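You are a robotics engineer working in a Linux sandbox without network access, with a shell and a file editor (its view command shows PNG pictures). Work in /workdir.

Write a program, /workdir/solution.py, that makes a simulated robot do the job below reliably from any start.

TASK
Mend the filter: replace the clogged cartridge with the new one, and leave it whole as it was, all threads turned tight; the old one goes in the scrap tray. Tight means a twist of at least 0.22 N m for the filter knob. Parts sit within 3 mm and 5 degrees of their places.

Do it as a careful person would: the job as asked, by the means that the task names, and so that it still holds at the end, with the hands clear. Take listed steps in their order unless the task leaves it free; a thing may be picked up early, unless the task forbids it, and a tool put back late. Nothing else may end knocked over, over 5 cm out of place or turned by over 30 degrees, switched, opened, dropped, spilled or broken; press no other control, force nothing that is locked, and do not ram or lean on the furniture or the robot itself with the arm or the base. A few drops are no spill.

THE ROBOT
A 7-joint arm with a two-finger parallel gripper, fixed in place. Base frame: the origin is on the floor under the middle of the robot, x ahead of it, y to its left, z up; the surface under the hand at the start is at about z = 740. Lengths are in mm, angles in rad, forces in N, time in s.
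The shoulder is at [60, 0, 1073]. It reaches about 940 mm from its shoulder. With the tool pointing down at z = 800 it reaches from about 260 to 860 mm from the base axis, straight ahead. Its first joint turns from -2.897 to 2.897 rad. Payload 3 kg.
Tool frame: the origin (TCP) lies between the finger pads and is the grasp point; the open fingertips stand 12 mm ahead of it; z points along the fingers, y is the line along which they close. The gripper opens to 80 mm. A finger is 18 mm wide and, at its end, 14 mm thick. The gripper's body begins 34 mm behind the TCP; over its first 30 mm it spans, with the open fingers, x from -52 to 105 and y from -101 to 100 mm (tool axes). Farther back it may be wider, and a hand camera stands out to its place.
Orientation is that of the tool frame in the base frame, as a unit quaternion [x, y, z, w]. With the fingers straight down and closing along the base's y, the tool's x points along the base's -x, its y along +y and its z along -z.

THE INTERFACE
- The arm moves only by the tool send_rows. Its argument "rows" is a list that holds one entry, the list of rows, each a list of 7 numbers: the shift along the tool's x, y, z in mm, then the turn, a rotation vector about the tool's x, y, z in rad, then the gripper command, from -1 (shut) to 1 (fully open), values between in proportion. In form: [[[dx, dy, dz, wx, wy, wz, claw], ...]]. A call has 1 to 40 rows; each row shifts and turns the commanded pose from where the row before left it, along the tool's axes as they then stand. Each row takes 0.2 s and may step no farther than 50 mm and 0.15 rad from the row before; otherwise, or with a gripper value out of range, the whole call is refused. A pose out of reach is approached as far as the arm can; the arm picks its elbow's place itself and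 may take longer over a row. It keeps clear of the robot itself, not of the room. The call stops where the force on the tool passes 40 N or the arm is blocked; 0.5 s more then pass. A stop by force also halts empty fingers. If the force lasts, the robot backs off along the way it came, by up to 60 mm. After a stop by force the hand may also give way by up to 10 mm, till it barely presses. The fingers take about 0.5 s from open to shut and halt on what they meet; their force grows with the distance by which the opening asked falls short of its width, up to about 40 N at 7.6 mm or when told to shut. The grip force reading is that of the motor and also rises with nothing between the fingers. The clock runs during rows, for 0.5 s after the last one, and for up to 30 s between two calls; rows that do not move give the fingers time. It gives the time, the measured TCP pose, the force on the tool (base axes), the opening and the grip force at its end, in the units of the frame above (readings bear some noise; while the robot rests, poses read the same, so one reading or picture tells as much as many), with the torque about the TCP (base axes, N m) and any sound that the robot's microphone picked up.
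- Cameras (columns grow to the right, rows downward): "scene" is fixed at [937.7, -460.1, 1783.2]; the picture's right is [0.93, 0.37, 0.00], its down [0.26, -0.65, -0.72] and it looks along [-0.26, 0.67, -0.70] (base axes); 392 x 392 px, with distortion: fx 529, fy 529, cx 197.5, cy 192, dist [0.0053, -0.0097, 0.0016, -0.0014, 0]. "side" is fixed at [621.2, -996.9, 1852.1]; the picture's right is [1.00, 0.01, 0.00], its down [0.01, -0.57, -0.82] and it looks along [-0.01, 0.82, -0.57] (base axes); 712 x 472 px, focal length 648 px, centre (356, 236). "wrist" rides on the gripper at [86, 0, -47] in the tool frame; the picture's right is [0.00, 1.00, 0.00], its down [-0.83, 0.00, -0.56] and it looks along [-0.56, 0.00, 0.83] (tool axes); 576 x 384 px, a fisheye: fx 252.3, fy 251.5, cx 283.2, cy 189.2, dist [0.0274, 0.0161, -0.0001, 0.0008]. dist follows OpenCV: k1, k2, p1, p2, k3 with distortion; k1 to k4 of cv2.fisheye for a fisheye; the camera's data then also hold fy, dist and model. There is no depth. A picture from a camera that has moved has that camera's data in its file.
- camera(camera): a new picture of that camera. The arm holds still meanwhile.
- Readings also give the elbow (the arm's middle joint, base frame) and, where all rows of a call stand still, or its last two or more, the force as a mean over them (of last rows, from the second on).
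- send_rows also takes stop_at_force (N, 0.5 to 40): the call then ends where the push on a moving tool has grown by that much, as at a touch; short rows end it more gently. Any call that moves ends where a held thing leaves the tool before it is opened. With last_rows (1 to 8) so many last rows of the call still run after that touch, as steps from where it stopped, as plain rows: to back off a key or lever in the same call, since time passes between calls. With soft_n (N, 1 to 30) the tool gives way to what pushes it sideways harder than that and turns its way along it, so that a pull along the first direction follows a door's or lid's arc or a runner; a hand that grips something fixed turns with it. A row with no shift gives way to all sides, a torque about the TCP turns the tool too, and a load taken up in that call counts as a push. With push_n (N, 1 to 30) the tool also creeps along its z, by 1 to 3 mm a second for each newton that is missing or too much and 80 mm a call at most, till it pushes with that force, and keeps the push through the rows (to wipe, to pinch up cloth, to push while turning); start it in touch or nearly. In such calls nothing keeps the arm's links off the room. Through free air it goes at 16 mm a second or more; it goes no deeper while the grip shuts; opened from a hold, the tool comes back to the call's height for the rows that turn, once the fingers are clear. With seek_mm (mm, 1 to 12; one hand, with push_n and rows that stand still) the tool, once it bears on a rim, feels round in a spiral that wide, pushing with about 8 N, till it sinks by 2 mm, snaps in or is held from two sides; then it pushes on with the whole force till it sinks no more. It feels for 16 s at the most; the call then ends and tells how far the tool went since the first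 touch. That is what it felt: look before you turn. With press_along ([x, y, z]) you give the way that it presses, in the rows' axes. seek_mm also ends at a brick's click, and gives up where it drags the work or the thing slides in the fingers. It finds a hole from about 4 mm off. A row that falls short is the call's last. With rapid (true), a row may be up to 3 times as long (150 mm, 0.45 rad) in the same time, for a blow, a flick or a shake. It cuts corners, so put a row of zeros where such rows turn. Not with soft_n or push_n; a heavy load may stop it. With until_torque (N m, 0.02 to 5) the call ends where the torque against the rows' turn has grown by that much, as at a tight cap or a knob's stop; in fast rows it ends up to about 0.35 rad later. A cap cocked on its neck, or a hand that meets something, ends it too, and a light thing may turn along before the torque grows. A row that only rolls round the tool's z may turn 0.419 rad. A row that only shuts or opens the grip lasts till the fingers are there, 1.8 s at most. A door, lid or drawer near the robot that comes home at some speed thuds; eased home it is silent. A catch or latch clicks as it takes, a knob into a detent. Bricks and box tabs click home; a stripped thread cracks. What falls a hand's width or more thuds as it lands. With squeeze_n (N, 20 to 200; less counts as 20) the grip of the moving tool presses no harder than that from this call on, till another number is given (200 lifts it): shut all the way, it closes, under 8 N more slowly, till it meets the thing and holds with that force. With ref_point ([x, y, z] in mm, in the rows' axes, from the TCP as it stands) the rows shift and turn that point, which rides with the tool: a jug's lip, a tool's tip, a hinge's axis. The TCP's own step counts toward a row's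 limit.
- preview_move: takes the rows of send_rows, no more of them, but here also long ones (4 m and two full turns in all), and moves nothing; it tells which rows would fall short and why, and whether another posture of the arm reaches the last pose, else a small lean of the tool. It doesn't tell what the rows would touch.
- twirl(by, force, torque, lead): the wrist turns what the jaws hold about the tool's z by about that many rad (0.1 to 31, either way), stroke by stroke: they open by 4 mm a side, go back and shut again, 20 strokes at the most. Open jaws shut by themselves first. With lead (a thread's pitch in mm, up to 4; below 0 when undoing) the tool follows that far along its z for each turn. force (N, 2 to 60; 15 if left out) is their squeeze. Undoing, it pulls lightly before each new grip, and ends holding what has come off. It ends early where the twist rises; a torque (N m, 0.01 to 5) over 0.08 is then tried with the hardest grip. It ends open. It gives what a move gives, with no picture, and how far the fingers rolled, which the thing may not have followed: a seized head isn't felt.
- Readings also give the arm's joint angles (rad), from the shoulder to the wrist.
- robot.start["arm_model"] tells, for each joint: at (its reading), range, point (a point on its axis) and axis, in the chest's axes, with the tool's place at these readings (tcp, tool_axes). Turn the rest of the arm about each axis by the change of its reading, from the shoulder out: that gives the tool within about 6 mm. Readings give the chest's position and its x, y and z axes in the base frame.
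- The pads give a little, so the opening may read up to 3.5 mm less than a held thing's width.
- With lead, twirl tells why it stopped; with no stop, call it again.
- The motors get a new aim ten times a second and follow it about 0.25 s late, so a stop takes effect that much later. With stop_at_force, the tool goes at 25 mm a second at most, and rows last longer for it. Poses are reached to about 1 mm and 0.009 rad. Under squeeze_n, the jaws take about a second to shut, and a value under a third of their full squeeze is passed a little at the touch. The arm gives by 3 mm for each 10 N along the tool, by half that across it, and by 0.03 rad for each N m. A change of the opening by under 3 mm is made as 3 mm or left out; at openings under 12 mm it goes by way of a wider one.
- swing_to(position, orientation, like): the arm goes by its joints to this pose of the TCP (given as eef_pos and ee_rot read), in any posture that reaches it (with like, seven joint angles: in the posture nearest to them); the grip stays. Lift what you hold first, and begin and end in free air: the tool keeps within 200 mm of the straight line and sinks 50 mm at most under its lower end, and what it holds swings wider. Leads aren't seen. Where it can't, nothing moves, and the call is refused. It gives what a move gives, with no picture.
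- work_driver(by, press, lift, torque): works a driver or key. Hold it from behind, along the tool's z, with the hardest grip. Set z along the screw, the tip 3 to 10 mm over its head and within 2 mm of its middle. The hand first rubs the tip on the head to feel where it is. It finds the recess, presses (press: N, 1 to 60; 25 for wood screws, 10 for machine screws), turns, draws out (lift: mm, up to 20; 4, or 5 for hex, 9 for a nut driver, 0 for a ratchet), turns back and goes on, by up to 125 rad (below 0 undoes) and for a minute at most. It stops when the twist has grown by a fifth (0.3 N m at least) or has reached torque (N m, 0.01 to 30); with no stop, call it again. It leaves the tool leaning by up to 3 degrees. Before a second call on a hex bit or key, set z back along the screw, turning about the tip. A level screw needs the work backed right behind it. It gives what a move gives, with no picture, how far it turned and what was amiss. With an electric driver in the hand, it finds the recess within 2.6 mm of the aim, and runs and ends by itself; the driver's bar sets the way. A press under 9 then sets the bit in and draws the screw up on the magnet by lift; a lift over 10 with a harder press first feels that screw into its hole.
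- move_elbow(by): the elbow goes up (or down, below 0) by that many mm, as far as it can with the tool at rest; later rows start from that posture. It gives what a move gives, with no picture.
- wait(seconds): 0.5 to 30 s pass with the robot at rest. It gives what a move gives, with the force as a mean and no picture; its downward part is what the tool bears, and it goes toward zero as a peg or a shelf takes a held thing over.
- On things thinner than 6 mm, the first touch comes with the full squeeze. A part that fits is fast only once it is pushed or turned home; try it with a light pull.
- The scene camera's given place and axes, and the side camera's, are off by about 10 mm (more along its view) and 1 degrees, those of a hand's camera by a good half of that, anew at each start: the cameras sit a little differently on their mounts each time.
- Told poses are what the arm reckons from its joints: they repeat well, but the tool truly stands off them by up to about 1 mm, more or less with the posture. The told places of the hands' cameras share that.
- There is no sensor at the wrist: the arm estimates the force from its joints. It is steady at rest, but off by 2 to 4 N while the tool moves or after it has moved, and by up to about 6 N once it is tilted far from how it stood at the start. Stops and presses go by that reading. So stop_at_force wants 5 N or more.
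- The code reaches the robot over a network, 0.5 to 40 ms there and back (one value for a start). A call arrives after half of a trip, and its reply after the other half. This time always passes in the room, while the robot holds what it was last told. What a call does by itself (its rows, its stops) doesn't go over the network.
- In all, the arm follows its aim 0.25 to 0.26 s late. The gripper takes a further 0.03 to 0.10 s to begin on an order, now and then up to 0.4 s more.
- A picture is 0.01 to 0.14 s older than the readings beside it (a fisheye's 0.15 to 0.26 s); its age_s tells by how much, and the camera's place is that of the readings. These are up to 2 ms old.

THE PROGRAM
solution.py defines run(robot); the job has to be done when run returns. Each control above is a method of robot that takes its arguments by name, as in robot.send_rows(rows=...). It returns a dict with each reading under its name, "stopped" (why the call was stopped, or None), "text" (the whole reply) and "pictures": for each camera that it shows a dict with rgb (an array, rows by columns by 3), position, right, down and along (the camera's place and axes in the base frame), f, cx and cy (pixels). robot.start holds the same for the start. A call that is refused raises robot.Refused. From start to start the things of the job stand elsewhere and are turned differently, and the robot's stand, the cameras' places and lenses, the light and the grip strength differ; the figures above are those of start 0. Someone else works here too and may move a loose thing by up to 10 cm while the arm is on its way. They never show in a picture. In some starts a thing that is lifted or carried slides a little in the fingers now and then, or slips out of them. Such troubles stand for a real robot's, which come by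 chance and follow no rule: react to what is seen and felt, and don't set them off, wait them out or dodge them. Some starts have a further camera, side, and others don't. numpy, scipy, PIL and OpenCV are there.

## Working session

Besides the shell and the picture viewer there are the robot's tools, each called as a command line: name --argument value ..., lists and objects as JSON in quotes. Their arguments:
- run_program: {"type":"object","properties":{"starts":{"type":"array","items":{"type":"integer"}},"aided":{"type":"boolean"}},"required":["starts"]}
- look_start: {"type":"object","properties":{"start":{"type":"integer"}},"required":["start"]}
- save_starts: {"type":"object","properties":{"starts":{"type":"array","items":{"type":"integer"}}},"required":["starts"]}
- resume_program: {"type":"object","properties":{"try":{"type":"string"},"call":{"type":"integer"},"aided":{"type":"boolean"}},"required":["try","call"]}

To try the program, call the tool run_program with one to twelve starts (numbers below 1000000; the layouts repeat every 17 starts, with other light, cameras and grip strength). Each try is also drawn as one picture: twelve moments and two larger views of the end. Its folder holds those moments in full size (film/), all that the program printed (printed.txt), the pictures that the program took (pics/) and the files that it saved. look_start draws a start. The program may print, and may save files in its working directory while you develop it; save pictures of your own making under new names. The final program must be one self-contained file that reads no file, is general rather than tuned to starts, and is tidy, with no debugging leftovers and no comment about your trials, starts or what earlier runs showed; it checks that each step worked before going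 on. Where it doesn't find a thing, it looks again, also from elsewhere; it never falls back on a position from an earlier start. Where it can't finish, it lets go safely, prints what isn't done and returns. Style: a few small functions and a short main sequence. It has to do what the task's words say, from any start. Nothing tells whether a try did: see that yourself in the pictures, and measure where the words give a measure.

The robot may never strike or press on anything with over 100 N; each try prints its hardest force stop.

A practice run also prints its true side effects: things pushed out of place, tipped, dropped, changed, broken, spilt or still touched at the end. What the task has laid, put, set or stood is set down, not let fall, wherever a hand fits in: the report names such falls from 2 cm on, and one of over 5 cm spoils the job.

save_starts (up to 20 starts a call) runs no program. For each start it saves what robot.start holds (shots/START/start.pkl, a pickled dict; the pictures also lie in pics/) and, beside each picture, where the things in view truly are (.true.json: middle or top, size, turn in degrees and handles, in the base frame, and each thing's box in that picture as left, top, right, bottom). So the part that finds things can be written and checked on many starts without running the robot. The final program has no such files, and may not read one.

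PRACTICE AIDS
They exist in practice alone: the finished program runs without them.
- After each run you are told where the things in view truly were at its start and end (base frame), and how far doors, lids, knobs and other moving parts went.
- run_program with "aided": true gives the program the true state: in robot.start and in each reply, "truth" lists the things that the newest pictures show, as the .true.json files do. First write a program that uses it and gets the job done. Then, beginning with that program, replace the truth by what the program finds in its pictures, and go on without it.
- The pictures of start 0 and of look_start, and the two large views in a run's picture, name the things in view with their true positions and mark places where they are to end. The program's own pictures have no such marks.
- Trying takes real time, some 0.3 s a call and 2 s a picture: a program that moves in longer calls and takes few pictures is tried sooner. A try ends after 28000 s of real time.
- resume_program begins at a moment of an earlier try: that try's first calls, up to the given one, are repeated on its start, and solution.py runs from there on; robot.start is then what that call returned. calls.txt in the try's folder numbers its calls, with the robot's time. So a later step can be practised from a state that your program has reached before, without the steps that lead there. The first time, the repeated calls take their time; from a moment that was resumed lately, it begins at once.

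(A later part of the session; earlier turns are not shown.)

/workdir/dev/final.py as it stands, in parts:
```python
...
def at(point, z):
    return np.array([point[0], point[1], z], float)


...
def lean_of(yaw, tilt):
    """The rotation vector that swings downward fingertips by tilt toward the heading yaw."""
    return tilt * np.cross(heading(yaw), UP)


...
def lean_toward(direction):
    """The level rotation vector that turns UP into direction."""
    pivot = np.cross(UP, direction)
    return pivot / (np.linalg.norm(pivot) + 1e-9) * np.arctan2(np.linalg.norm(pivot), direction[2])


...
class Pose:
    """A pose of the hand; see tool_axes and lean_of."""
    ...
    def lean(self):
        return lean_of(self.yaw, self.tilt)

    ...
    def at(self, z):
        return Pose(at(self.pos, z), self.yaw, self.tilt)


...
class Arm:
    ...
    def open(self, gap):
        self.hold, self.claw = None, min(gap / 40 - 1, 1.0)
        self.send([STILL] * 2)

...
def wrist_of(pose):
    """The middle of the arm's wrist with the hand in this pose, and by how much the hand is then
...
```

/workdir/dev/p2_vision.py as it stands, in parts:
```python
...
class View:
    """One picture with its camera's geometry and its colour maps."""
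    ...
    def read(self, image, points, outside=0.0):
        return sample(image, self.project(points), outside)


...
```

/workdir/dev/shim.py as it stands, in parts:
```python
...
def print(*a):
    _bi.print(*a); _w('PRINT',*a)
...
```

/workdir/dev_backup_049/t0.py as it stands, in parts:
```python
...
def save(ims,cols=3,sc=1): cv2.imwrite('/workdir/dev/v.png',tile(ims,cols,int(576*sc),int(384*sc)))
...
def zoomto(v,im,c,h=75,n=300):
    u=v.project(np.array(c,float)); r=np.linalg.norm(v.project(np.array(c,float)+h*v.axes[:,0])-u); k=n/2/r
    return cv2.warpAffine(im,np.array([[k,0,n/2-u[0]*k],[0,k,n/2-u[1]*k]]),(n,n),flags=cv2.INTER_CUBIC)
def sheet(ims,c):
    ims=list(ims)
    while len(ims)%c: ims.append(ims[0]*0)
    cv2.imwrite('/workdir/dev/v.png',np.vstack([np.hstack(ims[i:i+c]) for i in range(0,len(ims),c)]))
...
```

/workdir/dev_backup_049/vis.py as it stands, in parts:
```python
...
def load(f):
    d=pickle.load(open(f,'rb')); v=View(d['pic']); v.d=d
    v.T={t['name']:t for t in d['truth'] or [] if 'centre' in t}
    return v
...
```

```bash
cd /workdir/runs; sed -n 205,232p 051_start102001/log.txt | cut -c1-260; echo; sed -n 228,262p 051_start102008/log.txt | cut -c1-260; echo; sed -n 232,257p 051_start102015/log.txt | cut -c1-260; ls 051_start102001 | grep -v pkl | grep -v state; ls 051_start102001/film
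```

```text
  #114 send 2r [0. 0. 0.] c1.00  t387.7 [514.4, 513.2, 929.4] F [-0.6, 0.0, 0.2] Tz 0.29 gap 80.1  
  #115 send 6r [ -0.1   0.1 -78.6] c1.00  t389.5 [514.4, 513.2, 1008.3] F [-0.4, 0.4, -0.7] Tz 0.22 gap 80.1  
  #116 send 27r [  6.4 -47.8   2.8] c1.00  t395.4 [573.4, 529.2, 1008.5] F [-0.2, -0.8, 0.5] Tz 0.11 gap 80.1  
  #117 send 38r [-15.9  -0.4 185.8] c1.00 {'stop_at_force': 7} t403.5 [575.4, 528.5, 821.3] F [-0.9, -1.0, 0.0] Tz 0.3 gap 80.1  
  #118 send 4r [-1.4 -1.  -0.8] c1.00  t404.9 [573.5, 529.5, 822.4] F [-0.8, -1.3, -0.6] Tz 0.1 gap 80.1  
  #119 send 4r [-1.9  0.1 25.3] c1.00  t406.2 [574.1, 529.5, 796.6] F [-0.3, 0.3, 0.3] Tz 0.2 gap 80.1  
  #120 send 12r [-3.3  0.2 34.4] c1.00 {'stop_at_force': 7} t409.2 [573.6, 529.8, 761.6] F [-1.1, -0.6, -0.4] Tz 0.34 gap 80.1  
>> grasp . new cartridge Hold(new cartridge [ 6.  -0.   0.5] tilt -95 turn 10)
  #121 send 2r [0. 0. 0.] c-1.00 {'squeeze_n': 30} t410.8 [573.6, 529.7, 761.7] F [-1.2, -0.6, -0.5] Tz 0.33 gap 43.2  
>> park .
   = free_spot . new cartridge -> [477.61 247.58 740.  ] 
   = choose . new cartridge . -> (Pose([470.1 247.5 834.3] yaw-az -30 tilt -85)) 
   = way bow 75: 141 144 144 144 133 119 91 79 79 79 77 121 121 130 130 130 130 130 158 159 160 160 196 198 199 201 202 203 204 205 206 206 206 205 200 195 170 178 186 193 193
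  #122 send 40r [128.2 114.1 -85.1] c-1.00  t419.6 [597.5, 376.6, 898.1] F [-1.9, -0.6, -0.2] Tz 0.07 gap 42.6  
  #123 send 40r [ 77.5  20.9 103.4] c-1.00  t428.1 [502.6, 263.6, 914.2] F [-0.3, 0.6, -1.6] Tz 0.06 gap 42.6  
  #124 send 10r [ 23.9 -10.9  30.1] c-1.00  t430.7 [472.0, 246.9, 933.5] F [-0.1, 1.0, -1.2] Tz 0.21 gap 42.6  
  #125 camera wrist
     TRUE N[461.0, 246.0, 892.0] y44.0 t15 H[427.0, 379.0, 794.0] y-44.0 t0 K[286.0, 407.0, 751.0] y-37.0 t0 O[142.0, 611.0, 793.0] y-45.0 t0
   = check_hold . . -> None offset [ 5.98 -0.    0.52] tilt -95.0
>> stand . [477.61 247.58 740.  ]
  #126 send 4r [0.2 0.6 1.8] c-1.00  t432.1 [469.6, 247.2, 933.4] F [0.6, 1.2, -0.2] Tz 0.18 gap 42.6  
  #127 send 39r [-113.7    0.4    9.7] c-1.00 {'stop_at_force': 7} t439.5 [470.6, 246.7, 839.8] F [0.5, -0.6, -1.3] Tz 0.03 gap 42.6 STOP stopped in row 34: touch 
  #128 send 7r [-20.4   0.7   2.3] c-1.00 {'stop_at_force': 7} t440.9 [472.9, 248.5, 838.0] F [0.2, 0.3, -1.3] Tz 0.25 gap 42.6 STOP stopped in row 5: the arm was blocked (hand on something outside) the wrist leant on something, up to 45 N | hardest press of b
  #129 send 7r [-18.4  -1.    4.4] c-1.00 {'stop_at_force': 7} t442.4 [473.7, 248.8, 836.5] F [0.2, 0.1, -0.5] Tz 0.21 gap 42.6 STOP stopped in row 5: the arm was blocked (hand on something outside) the wrist leant on something, up to 46 N | hardest press of b
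  #130 send 6r [-16.8  -1.4   5.2] c-1.00 {'stop_at_force': 7} t444.0 [474.6, 248.9, 836.4] F [0.2, 0.4, -1.5] Tz -0.01 gap 42.6 STOP stopped in row 5: touch the wrist leant on something, up to 45 N | hardest press of base, trunk or arm so far: 46 N | stops so
  #131 send 2r [0. 0. 0.] c0.65  t445.1 [474.6, 248.4, 837.7] F [0.7, 0.9, -0.5] Tz 0.04 gap 65.7  the wrist leant on something, up to 19 N | hardest press of base, trunk or arm so far: 46 N | stops so far: 2
  #132 send 5r [44.8  0.2 -4. ] c0.65  t446.6 [473.8, 248.7, 879.4] F [0.0, 0.9, 0.2] Tz 0.25 gap 65.7  the wrist leant on something, up to 19 N | hardest press of base, trunk or arm so far: 46 N | stops so far: 2
>> look_down_on . new cartridge

   = spot_tray . [655.52 320.02 765.  ] 220 -> rim[659.6 310.1 765. ] 
>> look_down_on . new cartridge
  #123 send 7r [  -4.5 -103.9   -0.9] c-0.45  t403.9 [811.1, 30.9, 1008.1] F [-1.7, 0.3, -0.1] Tz -0.14 gap 22.0  
  #124 send 16r [-0.   0.1 78.1] c-0.45 {'stop_at_force': 7} t407.7 [811.2, 30.8, 929.6] F [-1.3, 2.0, 1.6] Tz 0.23 gap 22.0  
  #125 send 4r [ 0.1  0.3 -0.4] c-0.45  t409.0 [811.3, 30.8, 929.9] F [-1.3, 2.1, 1.5] Tz 0.23 gap 22.0  
  #126 camera wrist
     TRUE N[771.0, 29.0, 761.0] y169.0 t90 H[630.0, 138.0, 794.0] y-45.0 t0 K[722.0, 46.0, 751.0] y-58.0 t0 O[657.0, 322.0, 793.0] y-47.0 t0 T[653.0, 317.0, 752.0] y-34.0 t0
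   = spot_lying . LYING_NEW [..] -> (0.7346938921480763,[761.31 -18.57 762.  ],[-0.2  -0.98  0.  ]) 
   = spot_on_table . new cartridge . -> ([761.31 -18.57 762.  ],[-0.2  -0.98  0.  ]) 
   = choose . new cartridge . -> (Pose([762.5 -12.7 762. ] yaw-az 80 tilt 15),Hold(new cartridge [ 5.8  0.  -1.6] tilt -75 turn 0)) 
  #127 send 2r [0. 0. 0.] c1.00  t411.6 [811.0, 31.1, 930.3] F [-1.7, 2.5, 0.3] Tz 0.16 gap 79.6  
  #128 send 6r [ -0.6  -0.2 -77.7] c1.00  t413.3 [811.4, 30.8, 1008.5] F [-1.9, 1.3, -0.6] Tz 0.05 gap 79.6  
  #129 send 17r [60.2 -4.  -6. ] c1.00  t417.2 [762.6, -12.1, 1007.8] F [0.3, 1.0, 0.8] Tz 0.02 gap 79.6  
  #130 send 38r [ 48.5  -0.  179.4] c1.00 {'stop_at_force': 7} t425.4 [761.6, -14.1, 822.4] F [-2.1, 1.5, 0.6] Tz 0.04 gap 79.6  
  #131 send 4r [-1.4 -0.6  0.8] c1.00  t426.7 [762.7, -12.6, 822.5] F [-2.2, 0.9, 0.2] Tz 0.08 gap 79.6  
  #132 send 4r [ 6.7  0.2 24.6] c1.00  t428.0 [762.4, -12.8, 796.5] F [-0.5, 0.2, 0.3] Tz 0.01 gap 79.6  
  #133 send 12r [ 8.8 -0.1 33.3] c1.00 {'stop_at_force': 7} t430.9 [762.5, -12.4, 761.7] F [-1.6, 0.9, -0.1] Tz 0.17 gap 79.6  
>> grasp . new cartridge Hold(new cartridge [ 5.8  0.  -1.6] tilt -75 turn 0)
  #134 send 2r [0. 0. 0.] c-1.00 {'squeeze_n': 30} t432.7 [762.5, -12.6, 761.8] F [-1.6, 0.9, -0.1] Tz 0.18 gap 43.2  
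>> park .
   = free_spot . new cartridge -> [793.91 -61.52 740.  ] 
   = choose . new cartridge . -> (Pose([793.9 -61.5 832. ] yaw-az 90 tilt -75)) 
   = way bow -0: 52 60 67 74 81 87 93 98 103 107 111 113 115 117 117 117 117 117 117
  #135 send 24r [ 34.5 -38.  -72.1] c-1.00  t438.1 [793.4, -61.3, 857.5] F [-2.4, 2.8, 0.8] Tz 0.3 gap 43.1  the wrist leant on something, up to 5 N
  #136 camera wrist
     TRUE N[793.0, -64.0, 814.0] y-113.0 t2 H[630.0, 138.0, 794.0] y-45.0 t0 K[722.0, 46.0, 751.0] y-58.0 t0 O[657.0, 322.0, 793.0] y-47.0 t0 T[653.0, 317.0, 752.0] y-34.0 t0
   = check_hold . . -> None offset [ 5.93 -0.   -2.15] tilt -74.6
>> stand . [793.91 -61.52 740.  ]
  #137 send 4r [ 0.2 -0.5  0.7] c-1.00  t439.5 [794.4, -61.3, 857.1] F [-2.4, 3.0, 1.0] Tz 0.4 gap 43.1  the wrist leant on something, up to 10 N
  #138 send 14r [-38.8   0.5  11.4] c-1.00 {'stop_at_force': 7} t441.5 [799.2, -61.7, 853.9] F [-4.0, 4.8, 1.7] Tz 0.61 gap 43.1 STOP stopped in row 8: the arm was blocked (hand on something outside) the wrist leant on something, up to 47 N | hardest press of 
  #139 send 13r [-35.5   5.8  10.7] c-1.00 {'stop_at_force': 7} t443.4 [802.8, -60.6, 852.0] F [-3.2, 5.4, 0.5] Tz 0.66 gap 43.1 STOP stopped in row 7: the arm was blocked (hand on something outside) the wrist leant on something, up to 45 N | hardest press of 
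  #140 send 13r [-33.2   9.5  11.7] c-1.00 {'stop_at_force': 7} t444.9 [802.5, -61.1, 850.8] F [-2.5, 5.2, -0.1] Tz 0.27 gap 43.1 STOP stopped in row 5: the arm was blocked the wrist leant on something, up to 38 N | hardest press of base, trunk or arm so far: 
  #141 send 12r [-32.1   9.4  10.9] c-1.00 {'stop_at_force': 7} t446.1 [803.3, -61.0, 850.6] F [-2.8, 4.6, -0.2] Tz 0.26 gap 43.1 STOP stopped in row 4: the arm was blocked (hand on something outside) the wrist leant on something, up to 23 N | hardest press of
  #142 send 2r [0. 0. 0.] c0.65  t447.2 [804.1, -60.1, 851.0] F [-3.4, 4.3, 0.1] Tz 0.52 gap 66.1  the wrist leant on something, up to 7 N | hardest press of base, trunk or arm so far: 47 N | stops so far: 4
  #143 send 5r [ 43.1  -1.5 -12.9] c0.65  t448.7 [804.2, -60.7, 894.8] F [-3.2, 5.4, -0.2] Tz 0.33 gap 66.1  the wrist leant on something, up to 5 N | hardest press of base, trunk or arm so far: 47 N | stops so far: 4

   = spot_lying . LYING_NEW [..] -> (0.7992319288631613,[636.92 198.75 762.  ],[0.94 0.33 0.  ]) 
   = spot_on_table . new cartridge . -> ([544.35 166.58 762.  ],[-0.94 -0.33 -0.  ]) 
   = choose . new cartridge . -> (Pose([590.6 182.7 762. ] yaw-az 0 tilt 5),Hold(new cartridge [48.8 -0.  -4.3] tilt -85 turn 10)) 
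  #131 send 2r [0. 0. 0.] c1.00  t431.2 [628.9, 193.9, 929.9] F [-1.3, 0.0, -1.8] Tz -0.16 gap 80.0  
  #132 send 6r [  0.1   0.2 -78.1] c1.00  t432.9 [629.2, 194.7, 1008.1] F [0.3, 0.9, -0.6] Tz -0.12 gap 80.0  
  #133 send 5r [40.4  1.  -0.7] c1.00  t434.4 [590.6, 182.1, 1007.6] F [1.8, 1.6, 0.1] Tz -0.12 gap 80.0  
  #134 send 38r [ 15.7   0.7 184.9] c1.00 {'stop_at_force': 7} t442.5 [591.8, 182.8, 820.6] F [0.1, -0.1, 0.6] Tz -0.13 gap 80.0  
  #135 send 4r [ 1.   0.3 -1.5] c1.00  t443.8 [590.6, 182.7, 822.8] F [-0.1, -1.5, -0.9] Tz -0.07 gap 80.0  
  #136 send 4r [ 2.5 -0.1 25.7] c1.00  t445.1 [590.7, 182.5, 796.3] F [1.6, 0.7, -1.1] Tz -0.13 gap 80.0  
  #137 send 4r [-0.   0.2 -0.7] c1.00  t446.4 [590.7, 182.5, 797.5] F [1.5, 0.4, -2.5] Tz -0.12 gap 80.0  
  #138 send 12r [ 3.   0.2 35.4] c1.00 {'stop_at_force': 7} t449.3 [590.4, 183.1, 762.2] F [1.0, -0.3, -0.7] Tz -0.09 gap 80.0  
>> grasp . new cartridge Hold(new cartridge [48.8 -0.  -4.3] tilt -85 turn 10)
  #139 send 2r [0. 0. 0.] c-1.00 {'squeeze_n': 30} t451.2 [590.4, 183.1, 762.2] F [0.7, -0.3, -0.7] Tz -0.09 gap 43.0  
>> park .
   = free_spot . new cartridge -> [590.65 181.12 740.  ] 
   = choose . new cartridge . -> (Pose([590.7 181.1 791.9] yaw-az 40 tilt -75)) 
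   = way bow -0: 74 74 67 58 61 64 66 69 71 72 74 82 82 82 76 76 76 76 76
  #140 send 26r [  0.8  -1.6 -52.4] c-1.00  t457.1 [591.1, 181.1, 815.6] F [0.2, 0.9, 1.4] Tz -0.38 gap 43.0  
  #141 camera wrist
     TRUE N[590.0, 180.0, 816.0] y113.0 t9 H[787.0, 26.0, 794.0] y-46.0 t0 K[676.0, 90.0, 751.0] y-53.0 t0 O[556.0, 368.0, 793.0] y-46.0 t0 T[556.0, 360.0, 752.0] y-51.0 t0
   = check_hold . . -> None offset [48.81 -0.   -4.27] tilt -85.0
>> stand . [590.65 181.12 740.  ]
  #142 send 4r [0.1 0.4 0.2] c-1.00  t458.4 [591.2, 181.2, 815.6] F [0.4, 0.8, 1.4] Tz -0.39 gap 43.0  
  #143 send 13r [-37.2   0.4  10.3] c-1.00 {'stop_at_force': 7} t461.3 [594.7, 184.7, 793.3] F [-1.1, 0.9, -1.0] Tz -0.16 gap 43.0 STOP stopped in row 12: the arm was blocked (forearm on something outside) the forearm leant on something, up to 45 N | hardest p
  #144 send 2r [0. 0. 0.] c0.65  t462.4 [594.8, 184.8, 792.9] F [-1.7, 1.1, -0.6] Tz -0.11 gap 66.0  the forearm leant on something, up to 6 N | hardest press of base, trunk or arm so far: 45 N | stops so far: 1
  #145 send 5r [ 43.2  -0.2 -12.6] c0.65  t463.9 [594.7, 184.3, 837.7] F [-1.0, -0.3, -0.9] Tz -0.26 gap 66.0  the forearm leant on something, up to 6 N | hardest press of base, trunk or arm so far: 45 N | stops so far: 1
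calls.txt
film
film.png
log.txt
pics
printed.txt
solution.py
00_0s.png
01_20s.png
02_41s.png
03_127s.png
04_259s.png
05_304s.png
06_385s.png
07_453s.png
08_579s.png
09_794s.png
10_936s.png
11_1153s.png
```

```bash
cd /workdir/dev; cat t14.py; python - <<'E'
import pickle
s=pickle.load(open('/workdir/shots/0/start.pkl','rb'))
import pprint; pprint.pprint(s['arm_model'])
print(s.keys())
E
```

```text
exec(open('/workdir/dev/t0.py').read())
import re
_sl=spot_lying
def spot_lying(*a):
    global S; r=_sl(*a); S=r[0]; return r
class R: pass
def restore(f):
    d=pickle.load(open(f,'rb')); b=Bench(None)
    for k,p in d['parts'].items(): getattr(b,k).__dict__.update(p)
    b.stack=[getattr(b,k) for k in d['stack']]; b.axis,b.spout,b.tray=d['axis'],d['spout'],d['tray']
    b.table=TableMap.__new__(TableMap); b.table.__dict__.update(d['table']); return b
if __name__=='__main__':
  for d in sorted(glob.glob('/workdir/runs/018*')):
    t=open(d+'/log.txt').read()
    for n in re.findall(r'#(\d+) camera',t[t.find('EXP'):]) if 'EXP' in t else []:
        v=ld(d+'/c%03d.pkl'%int(n)); k=v.TT.get('filter knob'); b=restore(sorted(glob.glob(d+'/state*'))[-1]); S=0
        b.knob.up=0*UP; b.stack=[b.old,b.housing]; b.knob.top=b.axis
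        r=spot_on_table(b,b.knob,v)
        print(d.split('_')[1],n,'z%.0f'%(v.pos[2]-740),k and (k['centre'],k['tilt']),'->',r and ((r[0]-(r[1] if r[1].any() else UP)*11).round(),r[1]),'%.2f'%S)
{'at': [1.18194, -0.19321, 0.00733, 2.23908, 0.00017, 1.09711, 1.18892],
 'axis': [[0.0, 0.0, 1.0],
          [-0.9254, 0.3791, 0.0],
          [-0.0728, -0.1776, 0.9814],
          [-0.928, 0.3725, -0.0014],
          [0.3318, 0.825, -0.4574],
          [-0.928, 0.3726, -0.0012],
          [0.0006, -0.0018, -1.0]],
 'point': [[60.0, 0.0, 0.0],
           [60.0, 0.0, 0.0],
           [37.0, -56.1, 310.1],
           [67.1, 19.0, 326.0],
           [208.5, 370.9, 223.7],
           [208.5, 370.9, 223.7],
           [241.4, 452.4, 116.6]],
 'range': [[-2.86234, 2.86234],
           [-1.72788, 1.72788],
           [-2.86234, 2.86234],
           [0.10472, 3.03687],
           [-2.86234, 2.86234],
           [-0.57596, 3.12414],
           [-3.64774, 2.07694]],
 'slides': [False, False, False, False, False, False, False],
 'tcp': [241.4, 452.2, 16.6],
 'tool_axes': [[-1.0, -0.0001, -0.0006],
               [-0.0001, 1.0, -0.0018],
               [0.0006, -0.0018, -1.0]]}
dict_keys(['stopped', 'text', 't', 'eef_pos', 'ee_rot', 'wrist_force', 'wrist_torque', 'finger_gap', 'finger_force', 'joint angles', 'elbow', 'chest position', 'chest axes', 'pictures', 'arm_model'])
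```

```bash
cd /workdir/runs; ls 051_start102008/film 051_start102015/film; python - <<'E'
from PIL import Image
import glob
fs=['051_start102001/film/07_453s.png']
for d,t in(('051_start102008',442),('051_start102015',461)):
    g=sorted(glob.glob(d+'/film/*.png'),key=lambda f:abs(int(f.split('_')[-1][:-5])-t)); fs.append(g[0])
print(fs)
ims=[Image.open(f).convert('RGB') for f in fs]; print([i.size for i in ims])
W=sum(i.width for i in ims); o=Image.new('RGB',(W,max(i.height for i in ims))); x=0
for i in ims: o.paste(i,(x,0)); x+=i.width
o.save('/workdir/dev/v.png')
E
cat /workdir/dev/t0.py
```

```text
051_start102008/film:
00_0s.png
01_20s.png
02_41s.png
03_130s.png
04_252s.png
05_320s.png
06_379s.png
07_473s.png
08_558s.png
09_694s.png
10_847s.png
11_1031s.png

051_start102015/film:
00_0s.png
01_14s.png
02_33s.png
03_62s.png
04_238s.png
05_279s.png
06_331s.png
07_393s.png
08_466s.png
09_589s.png
10_764s.png
11_889s.png
['051_start102001/film/07_453s.png', '051_start102008/film/07_473s.png', '051_start102015/film/08_466s.png']
[(640, 400), (640, 400), (640, 400)]
import pickle,glob,json,time,sys
exec(open('/workdir/dev/final.py').read())
sys.path.insert(0,'/workdir/dev'); from mont import tile
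np.set_printoptions(precision=1,suppress=True,linewidth=200)
def ld(f):
    d=pickle.load(open(f if f.startswith('/') else '/workdir/runs/'+f,'rb')); v=View(d['pic'],d.get('mount',np.zeros(6)) if d['pic'].get('model')=='fisheye' else np.zeros(6)); v.d=d
    v.T={t['name']:np.array(t['centre']) for t in d['truth'] or [] if 'centre' in t}; v.TT={t['name']:t for t in d['truth'] or [] if 'centre' in t}; return v
def save(ims,cols=3,sc=1): cv2.imwrite('/workdir/dev/v.png',tile(ims,cols,int(576*sc),int(384*sc)))
def bgr(v): return np.ascontiguousarray(v.d['pic']['rgb'][:,:,::-1])
def grey(m): return np.repeat((m*255).astype(np.uint8)[...,None],3,2)
def zoomto(v,im,c,h=75,n=300):
    u=v.project(np.array(c,float)); r=np.linalg.norm(v.project(np.array(c,float)+h*v.axes[:,0])-u); k=n/2/r
    return cv2.warpAffine(im,np.array([[k,0,n/2-u[0]*k],[0,k,n/2-u[1]*k]]),(n,n),flags=cv2.INTER_CUBIC)
def sheet(ims,c):
    ims=list(ims)
    while len(ims)%c: ims.append(ims[0]*0)
    cv2.imwrite('/workdir/dev/v.png',np.vstack([np.hstack(ims[i:i+c]) for i in range(0,len(ims),c)]))
def shares(v,shape,top,up):
    return [round(float(mark_scores(v,Shape(shape.profile,[m]),np.array([top],float),up)[0]),2) for m in shape.marks]
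```

View /workdir/dev/v.png

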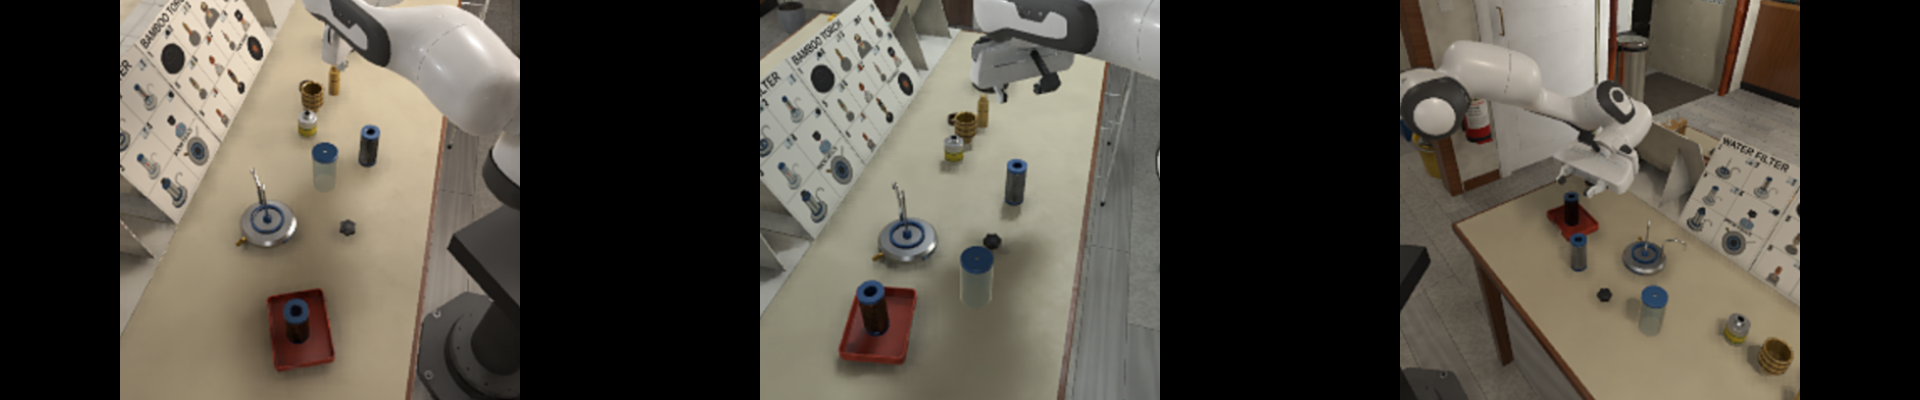

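```bash
cd /workdir; cat > solution.py <<'E'
import numpy as np, pickle
def run(robot):
    print(robot.start['text'])
    pics={c:robot.camera(camera=c)['pictures'][c] for c in ('scene','wrist')}
    try: pics['side']=robot.camera(camera='side')['pictures']['side']
    except Exception as e: print(e)
    pickle.dump(dict(pics=pics,q=robot.start['joint angles'],p=robot.start['eef_pos'],r=robot.start['ee_rot']),open('at.pkl','wb'))
E
sed -n 125,132p runs/051_start102001/calls.txt | cut -c1-200
```

```text
125 430.7 s camera
126 432.1 s send_rows
127 439.5 s send_rows
128 440.9 s send_rows
129 442.4 s send_rows
130 444.0 s send_rows
131 445.1 s send_rows
132 446.6 s send_rows
```

resume_program --try "051_start102001" --call 129 --aided true

```text
start 102001: the program ran to its end; ended at 443 s after 3 calls; force stops 0; side effects: wf cartridge is still touched; tt basket is still touched; picture: runs/052_start102001/film.png
truly, at the start (base frame, mm): cartridge middle [588.0, 543.0, 789.0], turned 37.0 degrees; clear filter housing middle [385.0, 548.0, 818.0], turned -45.0 degrees; filter knob middle [385.0, 548.0, 883.0], turned -45.0 degrees; clogged cartridge middle [385.0, 548.0, 813.0], turned -45.0 degrees; scrap tray top [144.0, 606.0, 744.0], turned -21.0 degrees; torch canister middle [587.0, 332.0, 775.0], turned -45.0 degrees; torch basket middle [647.0, 265.0, 775.0], turned -45.0 degrees; bamboo stem middle [686.0, 191.0, 785.0], turned -45.0 degrees; filter base middle [393.0, 543.0, 813.0], turned -45.0 degrees; rattan collar middle [735.0, 247.0, 748.0], turned -45.0 degrees
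truly, at the end (base frame, mm): cartridge middle [463.0, 249.0, 795.0], turned 44.0 degrees; clear filter housing middle [427.0, 379.0, 794.0], turned -44.0 degrees; filter knob middle [286.0, 407.0, 751.0], turned -37.0 degrees; clogged cartridge middle [142.0, 611.0, 793.0], turned -45.0 degrees; scrap tray top [144.0, 606.0, 744.0], turned -21.0 degrees; torch canister middle [587.0, 332.0, 775.0], turned -45.0 degrees; torch basket middle [657.0, 274.0, 775.0], turned -43.0 degrees; bamboo stem middle [686.0, 191.0, 785.0], turned -45.0 degrees; rattan collar middle [735.0, 247.0, 748.0], turned -45.0 degrees; filter base middle [393.0, 543.0, 813.0], turned -45.0 degrees; bamboo torch leaflet middle [882.0, 452.0, 873.0], turned -45.0 degrees
t: 442.4
eef_pos: [473.8, 248.6, 836.5]
ee_rot: [-0.009, 0.741, -0.002, -0.672]
wrist_force: [0.2, 0.1, -0.5]
wrist_torque: [-0.07, 0.1, 0.21]
finger_gap: 42.6
finger_force: 29.9
joint angles: [-2.196, -1.442, 2.11, 1.138, 1.018, 2.616, -0.175]
elbow: [304.1, 217.0, 1072.1]
joints allow a turn about the tool's z of: [2.269, -3.665]
the wrist leant on something, up to 46 N
chest position: [-0.7, -0.2, 1072.9]
chest axes: [[1.0, 0.0, 0.0005], [0.0, 1.0, 0.0003], [-0.0005, -0.0003, 1.0]]
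hardest press of base, trunk or arm so far: 46 N
stops so far: 2
stopped in row 5: the arm was blocked (hand on something outside); the commanded pose is now the measured one
```

resume_program --try "051_start102008" --call 139 --aided true

```text
start 102008: the program ran to its end; ended at 444 s after 3 calls; force stops 0; side effects: wf cartridge is still touched; wf base is still touched; picture: runs/053_start102008/film.png
truly, at the start (base frame, mm): cartridge middle [914.0, 79.0, 789.0], turned -120.0 degrees; clear filter housing middle [810.0, 194.0, 818.0], turned -45.0 degrees; filter knob middle [810.0, 194.0, 883.0], turned -45.0 degrees; clogged cartridge middle [810.0, 194.0, 813.0], turned -45.0 degrees; scrap tray top [653.0, 317.0, 744.0], turned -34.0 degrees
truly, at the end (base frame, mm): cartridge middle [804.0, -63.0, 809.0], turned -113.0 degrees; clear filter housing middle [630.0, 138.0, 794.0], turned -45.0 degrees; filter knob middle [722.0, 46.0, 751.0], turned -58.0 degrees; clogged cartridge middle [657.0, 322.0, 793.0], turned -47.0 degrees; scrap tray top [653.0, 317.0, 744.0], turned -34.0 degrees; torch canister middle [1011.0, -21.0, 775.0], turned -45.0 degrees; filter base middle [817.0, 189.0, 813.0], turned -45.0 degrees; torch basket middle [1071.0, -89.0, 775.0], turned -45.0 degrees; bamboo stem middle [1110.0, -163.0, 785.0], turned -45.0 degrees; rattan collar middle [1160.0, -106.0, 748.0], turned -45.0 degrees; scrap tray middle [653.0, 317.0, 752.0], turned -34.0 degrees
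t: 443.4
eef_pos: [802.6, -60.6, 851.8]
ee_rot: [-0.533, 0.597, -0.417, -0.431]
wrist_force: [-3.2, 5.4, 0.5]
wrist_torque: [-0.34, -0.11, 0.66]
finger_gap: 43.1
finger_force: 29.9
joint angles: [0.386, 1.295, -0.422, 0.89, -0.81, 1.491, -0.995]
elbow: [373.1, 90.9, 1086.0]
joints allow a turn about the tool's z of: [3.142, -2.618]
the wrist leant on something, up to 45 N
chest position: [-0.3, -0.1, 1073.0]
chest axes: [[1.0, 0.0, 0.0001], [0.0, 1.0, 0.0001], [-0.0001, -0.0001, 1.0]]
hardest press of base, trunk or arm so far: 47 N
stops so far: 2
stopped in row 7: the arm was blocked (hand on something outside); the commanded pose is now the measured one
```

resume_program --try "051_start102015" --call 143 --aided true

```text
start 102015: the program ran to its end; ended at 461 s after 3 calls; force stops 0; side effects: wf cartridge is still touched; wf clogged is still touched; picture: runs/054_start102015/film.png
truly, at the start (base frame, mm): cartridge middle [870.0, 131.0, 789.0], turned 92.0 degrees; clear filter housing middle [774.0, 230.0, 818.0], turned -45.0 degrees; filter knob middle [774.0, 230.0, 883.0], turned -45.0 degrees; clogged cartridge middle [774.0, 230.0, 813.0], turned -45.0 degrees; scrap tray top [556.0, 360.0, 744.0], turned -51.0 degrees
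truly, at the end (base frame, mm): cartridge middle [594.0, 184.0, 794.0], turned 113.0 degrees; clear filter housing middle [787.0, 26.0, 794.0], turned -46.0 degrees; filter knob middle [676.0, 90.0, 751.0], turned -53.0 degrees; clogged cartridge middle [558.0, 369.0, 794.0], turned -46.0 degrees; scrap tray top [556.0, 360.0, 744.0], turned -51.0 degrees; scrap tray middle [556.0, 360.0, 752.0], turned -51.0 degrees; filter base middle [782.0, 224.0, 813.0], turned -45.0 degrees; torch canister middle [976.0, 14.0, 775.0], turned -45.0 degrees
t: 461.3
eef_pos: [594.6, 184.7, 793.3]
ee_rot: [-0.389, 0.699, -0.294, -0.523]
wrist_force: [-1.1, 0.9, -1.0]
wrist_torque: [0.01, -0.51, -0.16]
finger_gap: 43.0
finger_force: 27.7
joint angles: [0.585, 1.325, -0.091, 0.84, -0.49, 2.14, -0.503]
elbow: [335.8, 173.9, 1070.0]
joints allow a turn about the tool's z of: [2.793, -3.316]
the forearm leant on something, up to 45 N
chest position: [-0.2, -0.1, 1073.1]
chest axes: [[1.0, 0.0, 0.0001], [0.0, 1.0, 0.0001], [-0.0001, -0.0001, 1.0]]
hardest press of base, trunk or arm so far: 45 N
stops so far: 1
stopped in row 12: the arm was blocked (forearm on something outside); the commanded pose is now the measured one
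```

```bash
cd /workdir/dev; cat > t44.py <<'E'
exec(open('/workdir/dev/t14.py').read().split("if __name__")[0])
M=pickle.load(open('/workdir/shots/0/start.pkl','rb'))['arm_model']
def fk(q):
    P=np.array(M['point']+[M['tcp']],float); A=np.array(M['axis'],float); T=np.array(M['tool_axes'],float)
    for i in range(7):
        R=Rotation.from_rotvec(A[i]/np.linalg.norm(A[i])*(q[i]-M['at'][i]))
        P[i+1:]=P[i]+R.apply(P[i+1:]-P[i]); 
        if i<6: A[i+1:]=R.apply(A[i+1:])
        T=R.apply(T)
    return P+[0,0,1073],A,T
if __name__=='__main__':
  ims=[]
  for d in ('052_start102001','053_start102008','054_start102015'):
    a=pickle.load(open('/workdir/runs/%s/at.pkl'%d,'rb')); P,A,T=fk(a['q'])
    ax=Rotation.from_quat(a['r']).as_matrix(); lean=lean_toward(-ax[:,2]); left=Rotation.from_rotvec(-lean).apply(ax[:,1]); yaw=np.arctan2(-left[0],left[1])
    pose=Pose(np.array(a['p']),yaw,lean@lean_of(yaw,1))
    print(d,'tcp',P[7],'elbow',P[3],'wrist',P[5],'model',wrist_of(pose),'flange',pose.pos-207*ax[:,2],'j6 axis',A[5].round(2),'j5',A[4].round(2))
    for c in ('scene','side'):
        if c in a['pics']:
            v=View(a['pics'][c]); im=np.ascontiguousarray(a['pics'][c]['rgb'][:,:,::-1])
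            ims.append(zoomto(v,im,P[5]/2+P[7]/2,330,600))
  sheet(ims,3)
E
python t44.py
```

```text
052_start102001 tcp [474.3 248.3 835.6] elbow [ 304.   217.1 1071.6] wrist [671.6 266.  942.1] model (array([671.3, 250.1, 944.2]), np.float64(2.30417784253031)) flange [679.8 251.7 856.7] j6 axis [ 0.   1.  -0.2] j5 [ 0.9 -0.1 -0.4]
053_start102008 tcp [803.2 -59.6 852.3] elbow [ 373.4   91.  1086.6] wrist [740.8 131.3 953.6] model (array([763. , 125.6, 971.5]), np.float64(1.9917140929882353)) flange [817.1 137.5 909.9] j6 axis [-0.5  0.3 -0.8] j5 [ 0.9  0.  -0.5]
054_start102015 tcp [595.  184.3 793. ] elbow [ 336.3  174.1 1070.2] wrist [651.5 357.7 924.5] model (array([674.9, 340.1, 934.7]), np.float64(2.3206219809749746)) flange [698.6 354.  851.3] j6 axis [-0.7  0.6 -0.5] j5 [ 0.7  0.4 -0.6]
```

View /workdir/dev/v.png

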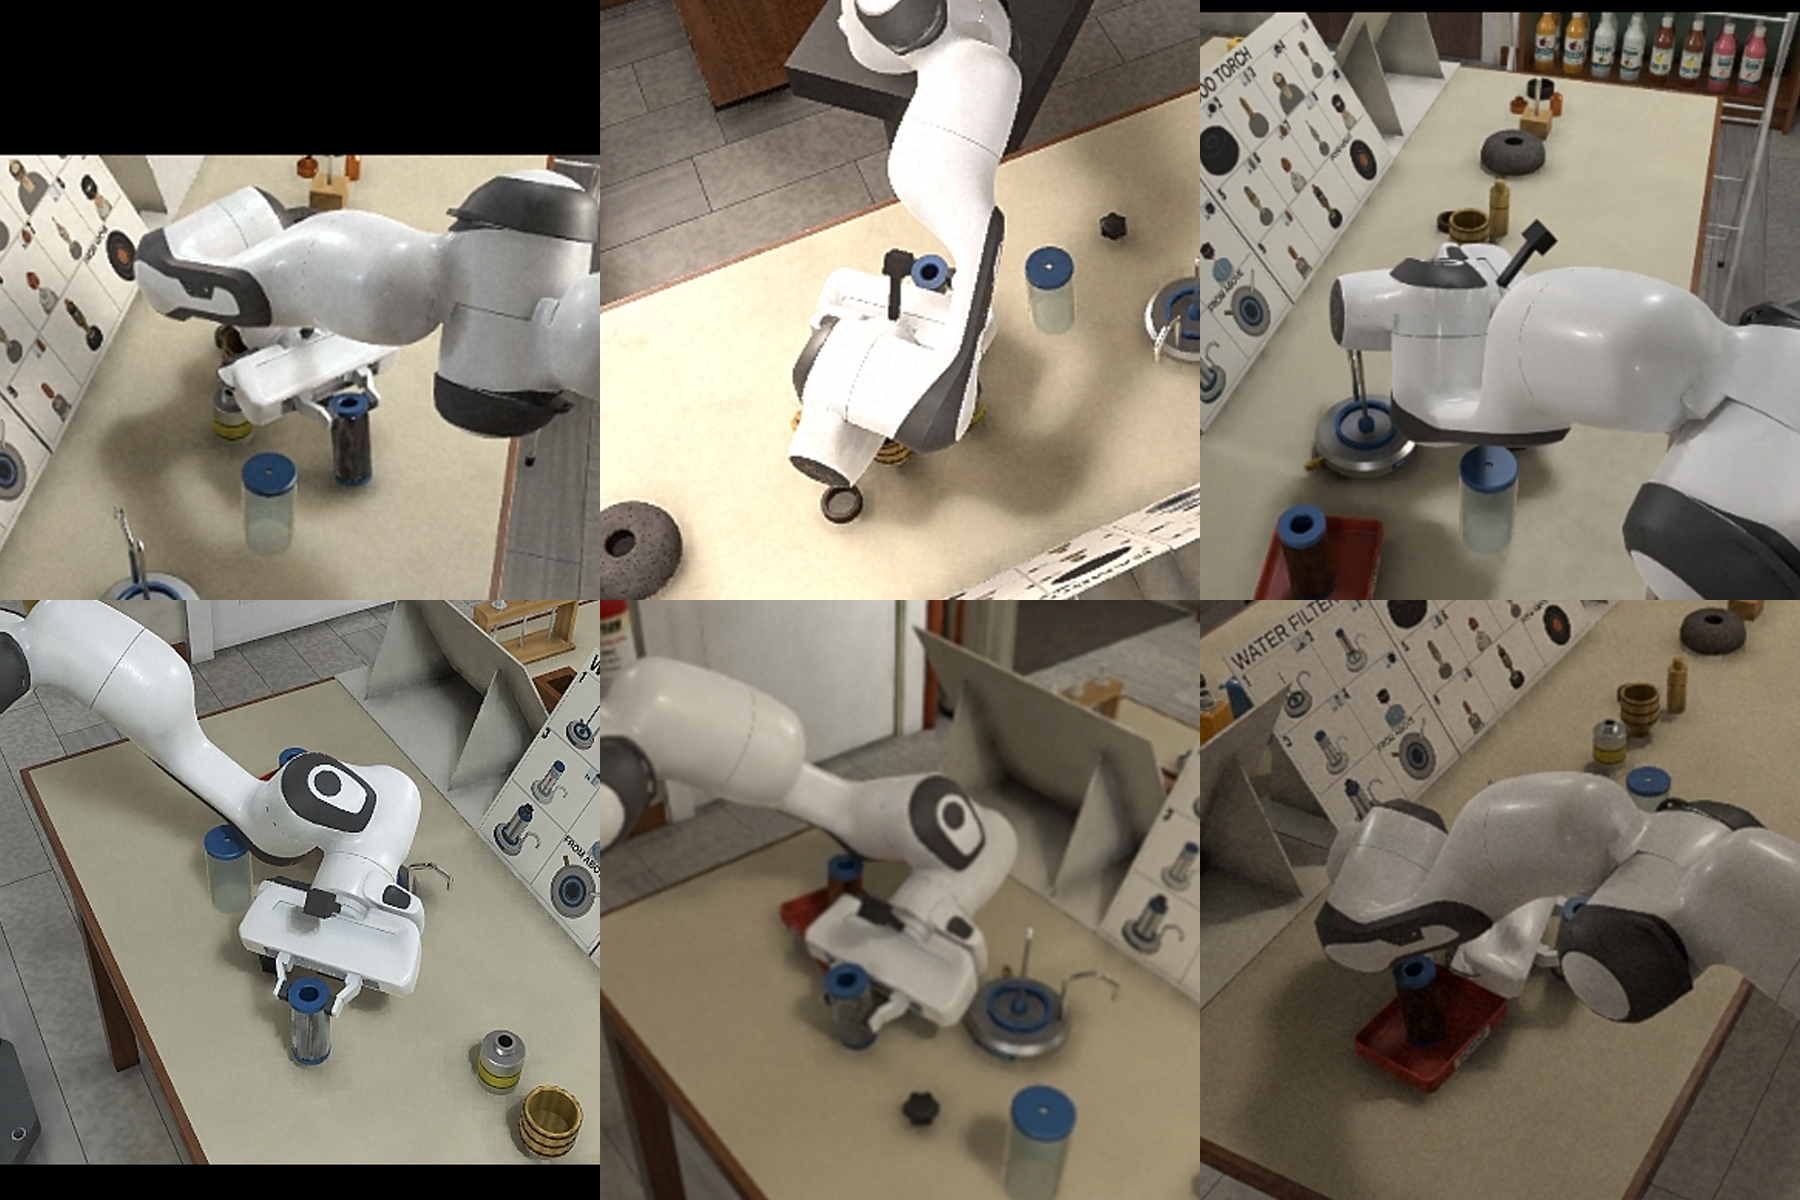

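```bash
cd /workdir/runs; for d in 04[4-9]_* 05[01]_*; do grep -A4 ">> grasp.*Hold" $d/log.txt 2>/dev/null | grep -E "grasp|choose" | sed -e 's/>> grasp . //' -e 's/   = choose . [a-z ]* . -> //' | paste - - | sed "s/^/$d /"; done | cut -c1-200; echo; grep -h "blocked" */log.txt | cut -c1-250 | wc -l; grep -l "blocked" */log.txt
```

```text
045_start70008 knob Hold(knob [ 5.5  0.  14.7] tilt -150 turn 100)	(Pose([ 456.4 -355.6  762.8] yaw-az -80 tilt -50)) 
047_start70007 knob Hold(knob [ 4.6  0.  14.9] tilt -155 turn 100)	(Pose([445.9 388.9 762.4] yaw-az -40 tilt -55)) 
047_start70007 knob Hold(knob [ 5.2  0.  -3. ] tilt -60 turn 10)	(Pose([437.  384.3 758.9] yaw-az -30 tilt -50)) 
047_start70007 knob Hold(knob [ 5.2 -0.  -3. ] tilt -60 turn 10)	(Pose([433.2 323.9 758.9] yaw-az -0 tilt -50)) 
049_start81007 clogged cartridge Hold(clogged cartridge [48.8 -0.  -4.3] tilt -85 turn 10)	(Pose([ 478.1 -315.   791.9] yaw-az -100 tilt -75)) 
049_start81011 new cartridge Hold(new cartridge [-49.  -0.   0.] tilt 90 turn -90)	(Pose([594.5  61.2 761.3] yaw-az 190 tilt 0)) 
049_start81011 new cartridge Hold(new cartridge [48.8 -0.  -4.3] tilt -85 turn 10)	(Pose([594.5  61.2 791.9] yaw-az -90 tilt -75)) 
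051_start102000 new cartridge Hold(new cartridge [ 4.9  0.  -3.4] tilt -55 turn 0)	(Pose([783.1  12.7 832. ] yaw-az -80 tilt -55)) 
051_start102000 new cartridge Hold(new cartridge [48.8  0.  -4.3] tilt -85 turn 10)	(Pose([771.1  28.7 791.9] yaw-az -90 tilt -75)) 
051_start102001 new cartridge Hold(new cartridge [ 6.  -0.   0.5] tilt -95 turn 10)	(Pose([470.1 247.5 834.3] yaw-az -30 tilt -85)) 
051_start102002 new cartridge Hold(new cartridge [ 6. -0. -0.] tilt -90 turn 10)	
051_start102003 new cartridge Hold(new cartridge [-49.   0.   0.] tilt 90 turn -90)	(Pose([622.4 239.2 761.3] yaw-az 170 tilt 0)) 
051_start102003 new cartridge Hold(new cartridge [ 5.9 -0.  -1. ] tilt -80 turn 0)	(Pose([578.4 231.2 832. ] yaw-az -90 tilt -80)) 
051_start102004 new cartridge Hold(new cartridge [48.3 -0.  -8.5] tilt -80 turn 10)	(Pose([771.2  20.7 791.9] yaw-az 80 tilt -70)) 
051_start102005 new cartridge Hold(new cartridge [48.8  0.  -4.3] tilt -85 turn 10)	(Pose([799.4 -19.3 791.9] yaw-az -90 tilt -75)) 
051_start102006 new cartridge Hold(new cartridge [ 6.  -0.  -0.5] tilt -85 turn 0)	(Pose([694.8  32.3 832. ] yaw-az 100 tilt -85)) 
051_start102007 new cartridge Hold(new cartridge [ 4.9  0.  -3.4] tilt -55 turn 0)	(Pose([759.2  49.2 832. ] yaw-az -80 tilt -55)) 
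051_start102008 new cartridge Hold(new cartridge [ 5.8  0.  -1.6] tilt -75 turn 0)	(Pose([793.9 -61.5 832. ] yaw-az 90 tilt -75)) 
051_start102008 housing Hold(housing [-6.9  0.  -4. ] tilt 60 turn 0)	(Pose([629.9 134.5 840. ] yaw-az 140 tilt 60)) 
051_start102010 new cartridge Hold(new cartridge [ 5.6  0.  -2.1] tilt -70 turn 0)	(Pose([779.3 -46.9 832. ] yaw-az 110 tilt -70)) 
051_start102014 new cartridge Hold(new cartridge [48.3  0.   8.5] tilt -100 turn 90)	(Pose([426.6 381.4 761.3] yaw-az 0 tilt -10)) 
051_start102014 new cartridge Hold(new cartridge [48.8  0.  -4.3] tilt -85 turn 10)	(Pose([426.6 381.4 791.9] yaw-az 100 tilt -75)) 
051_start102015 new cartridge Hold(new cartridge [85.7 -0.  -7.5] tilt -85 turn 90)	(Pose([625.7 193.1 761.3] yaw-az 0 tilt 5)) 
051_start102015 new cartridge Hold(new cartridge [48.8 -0.  -4.3] tilt -85 turn 10)	(Pose([590.7 181.1 791.9] yaw-az 40 tilt -75)) 

15
018_start5/log.txt
020_start13/log.txt
022_start13/log.txt
051_start102001/log.txt
051_start102008/log.txt
051_start102015/log.txt
```

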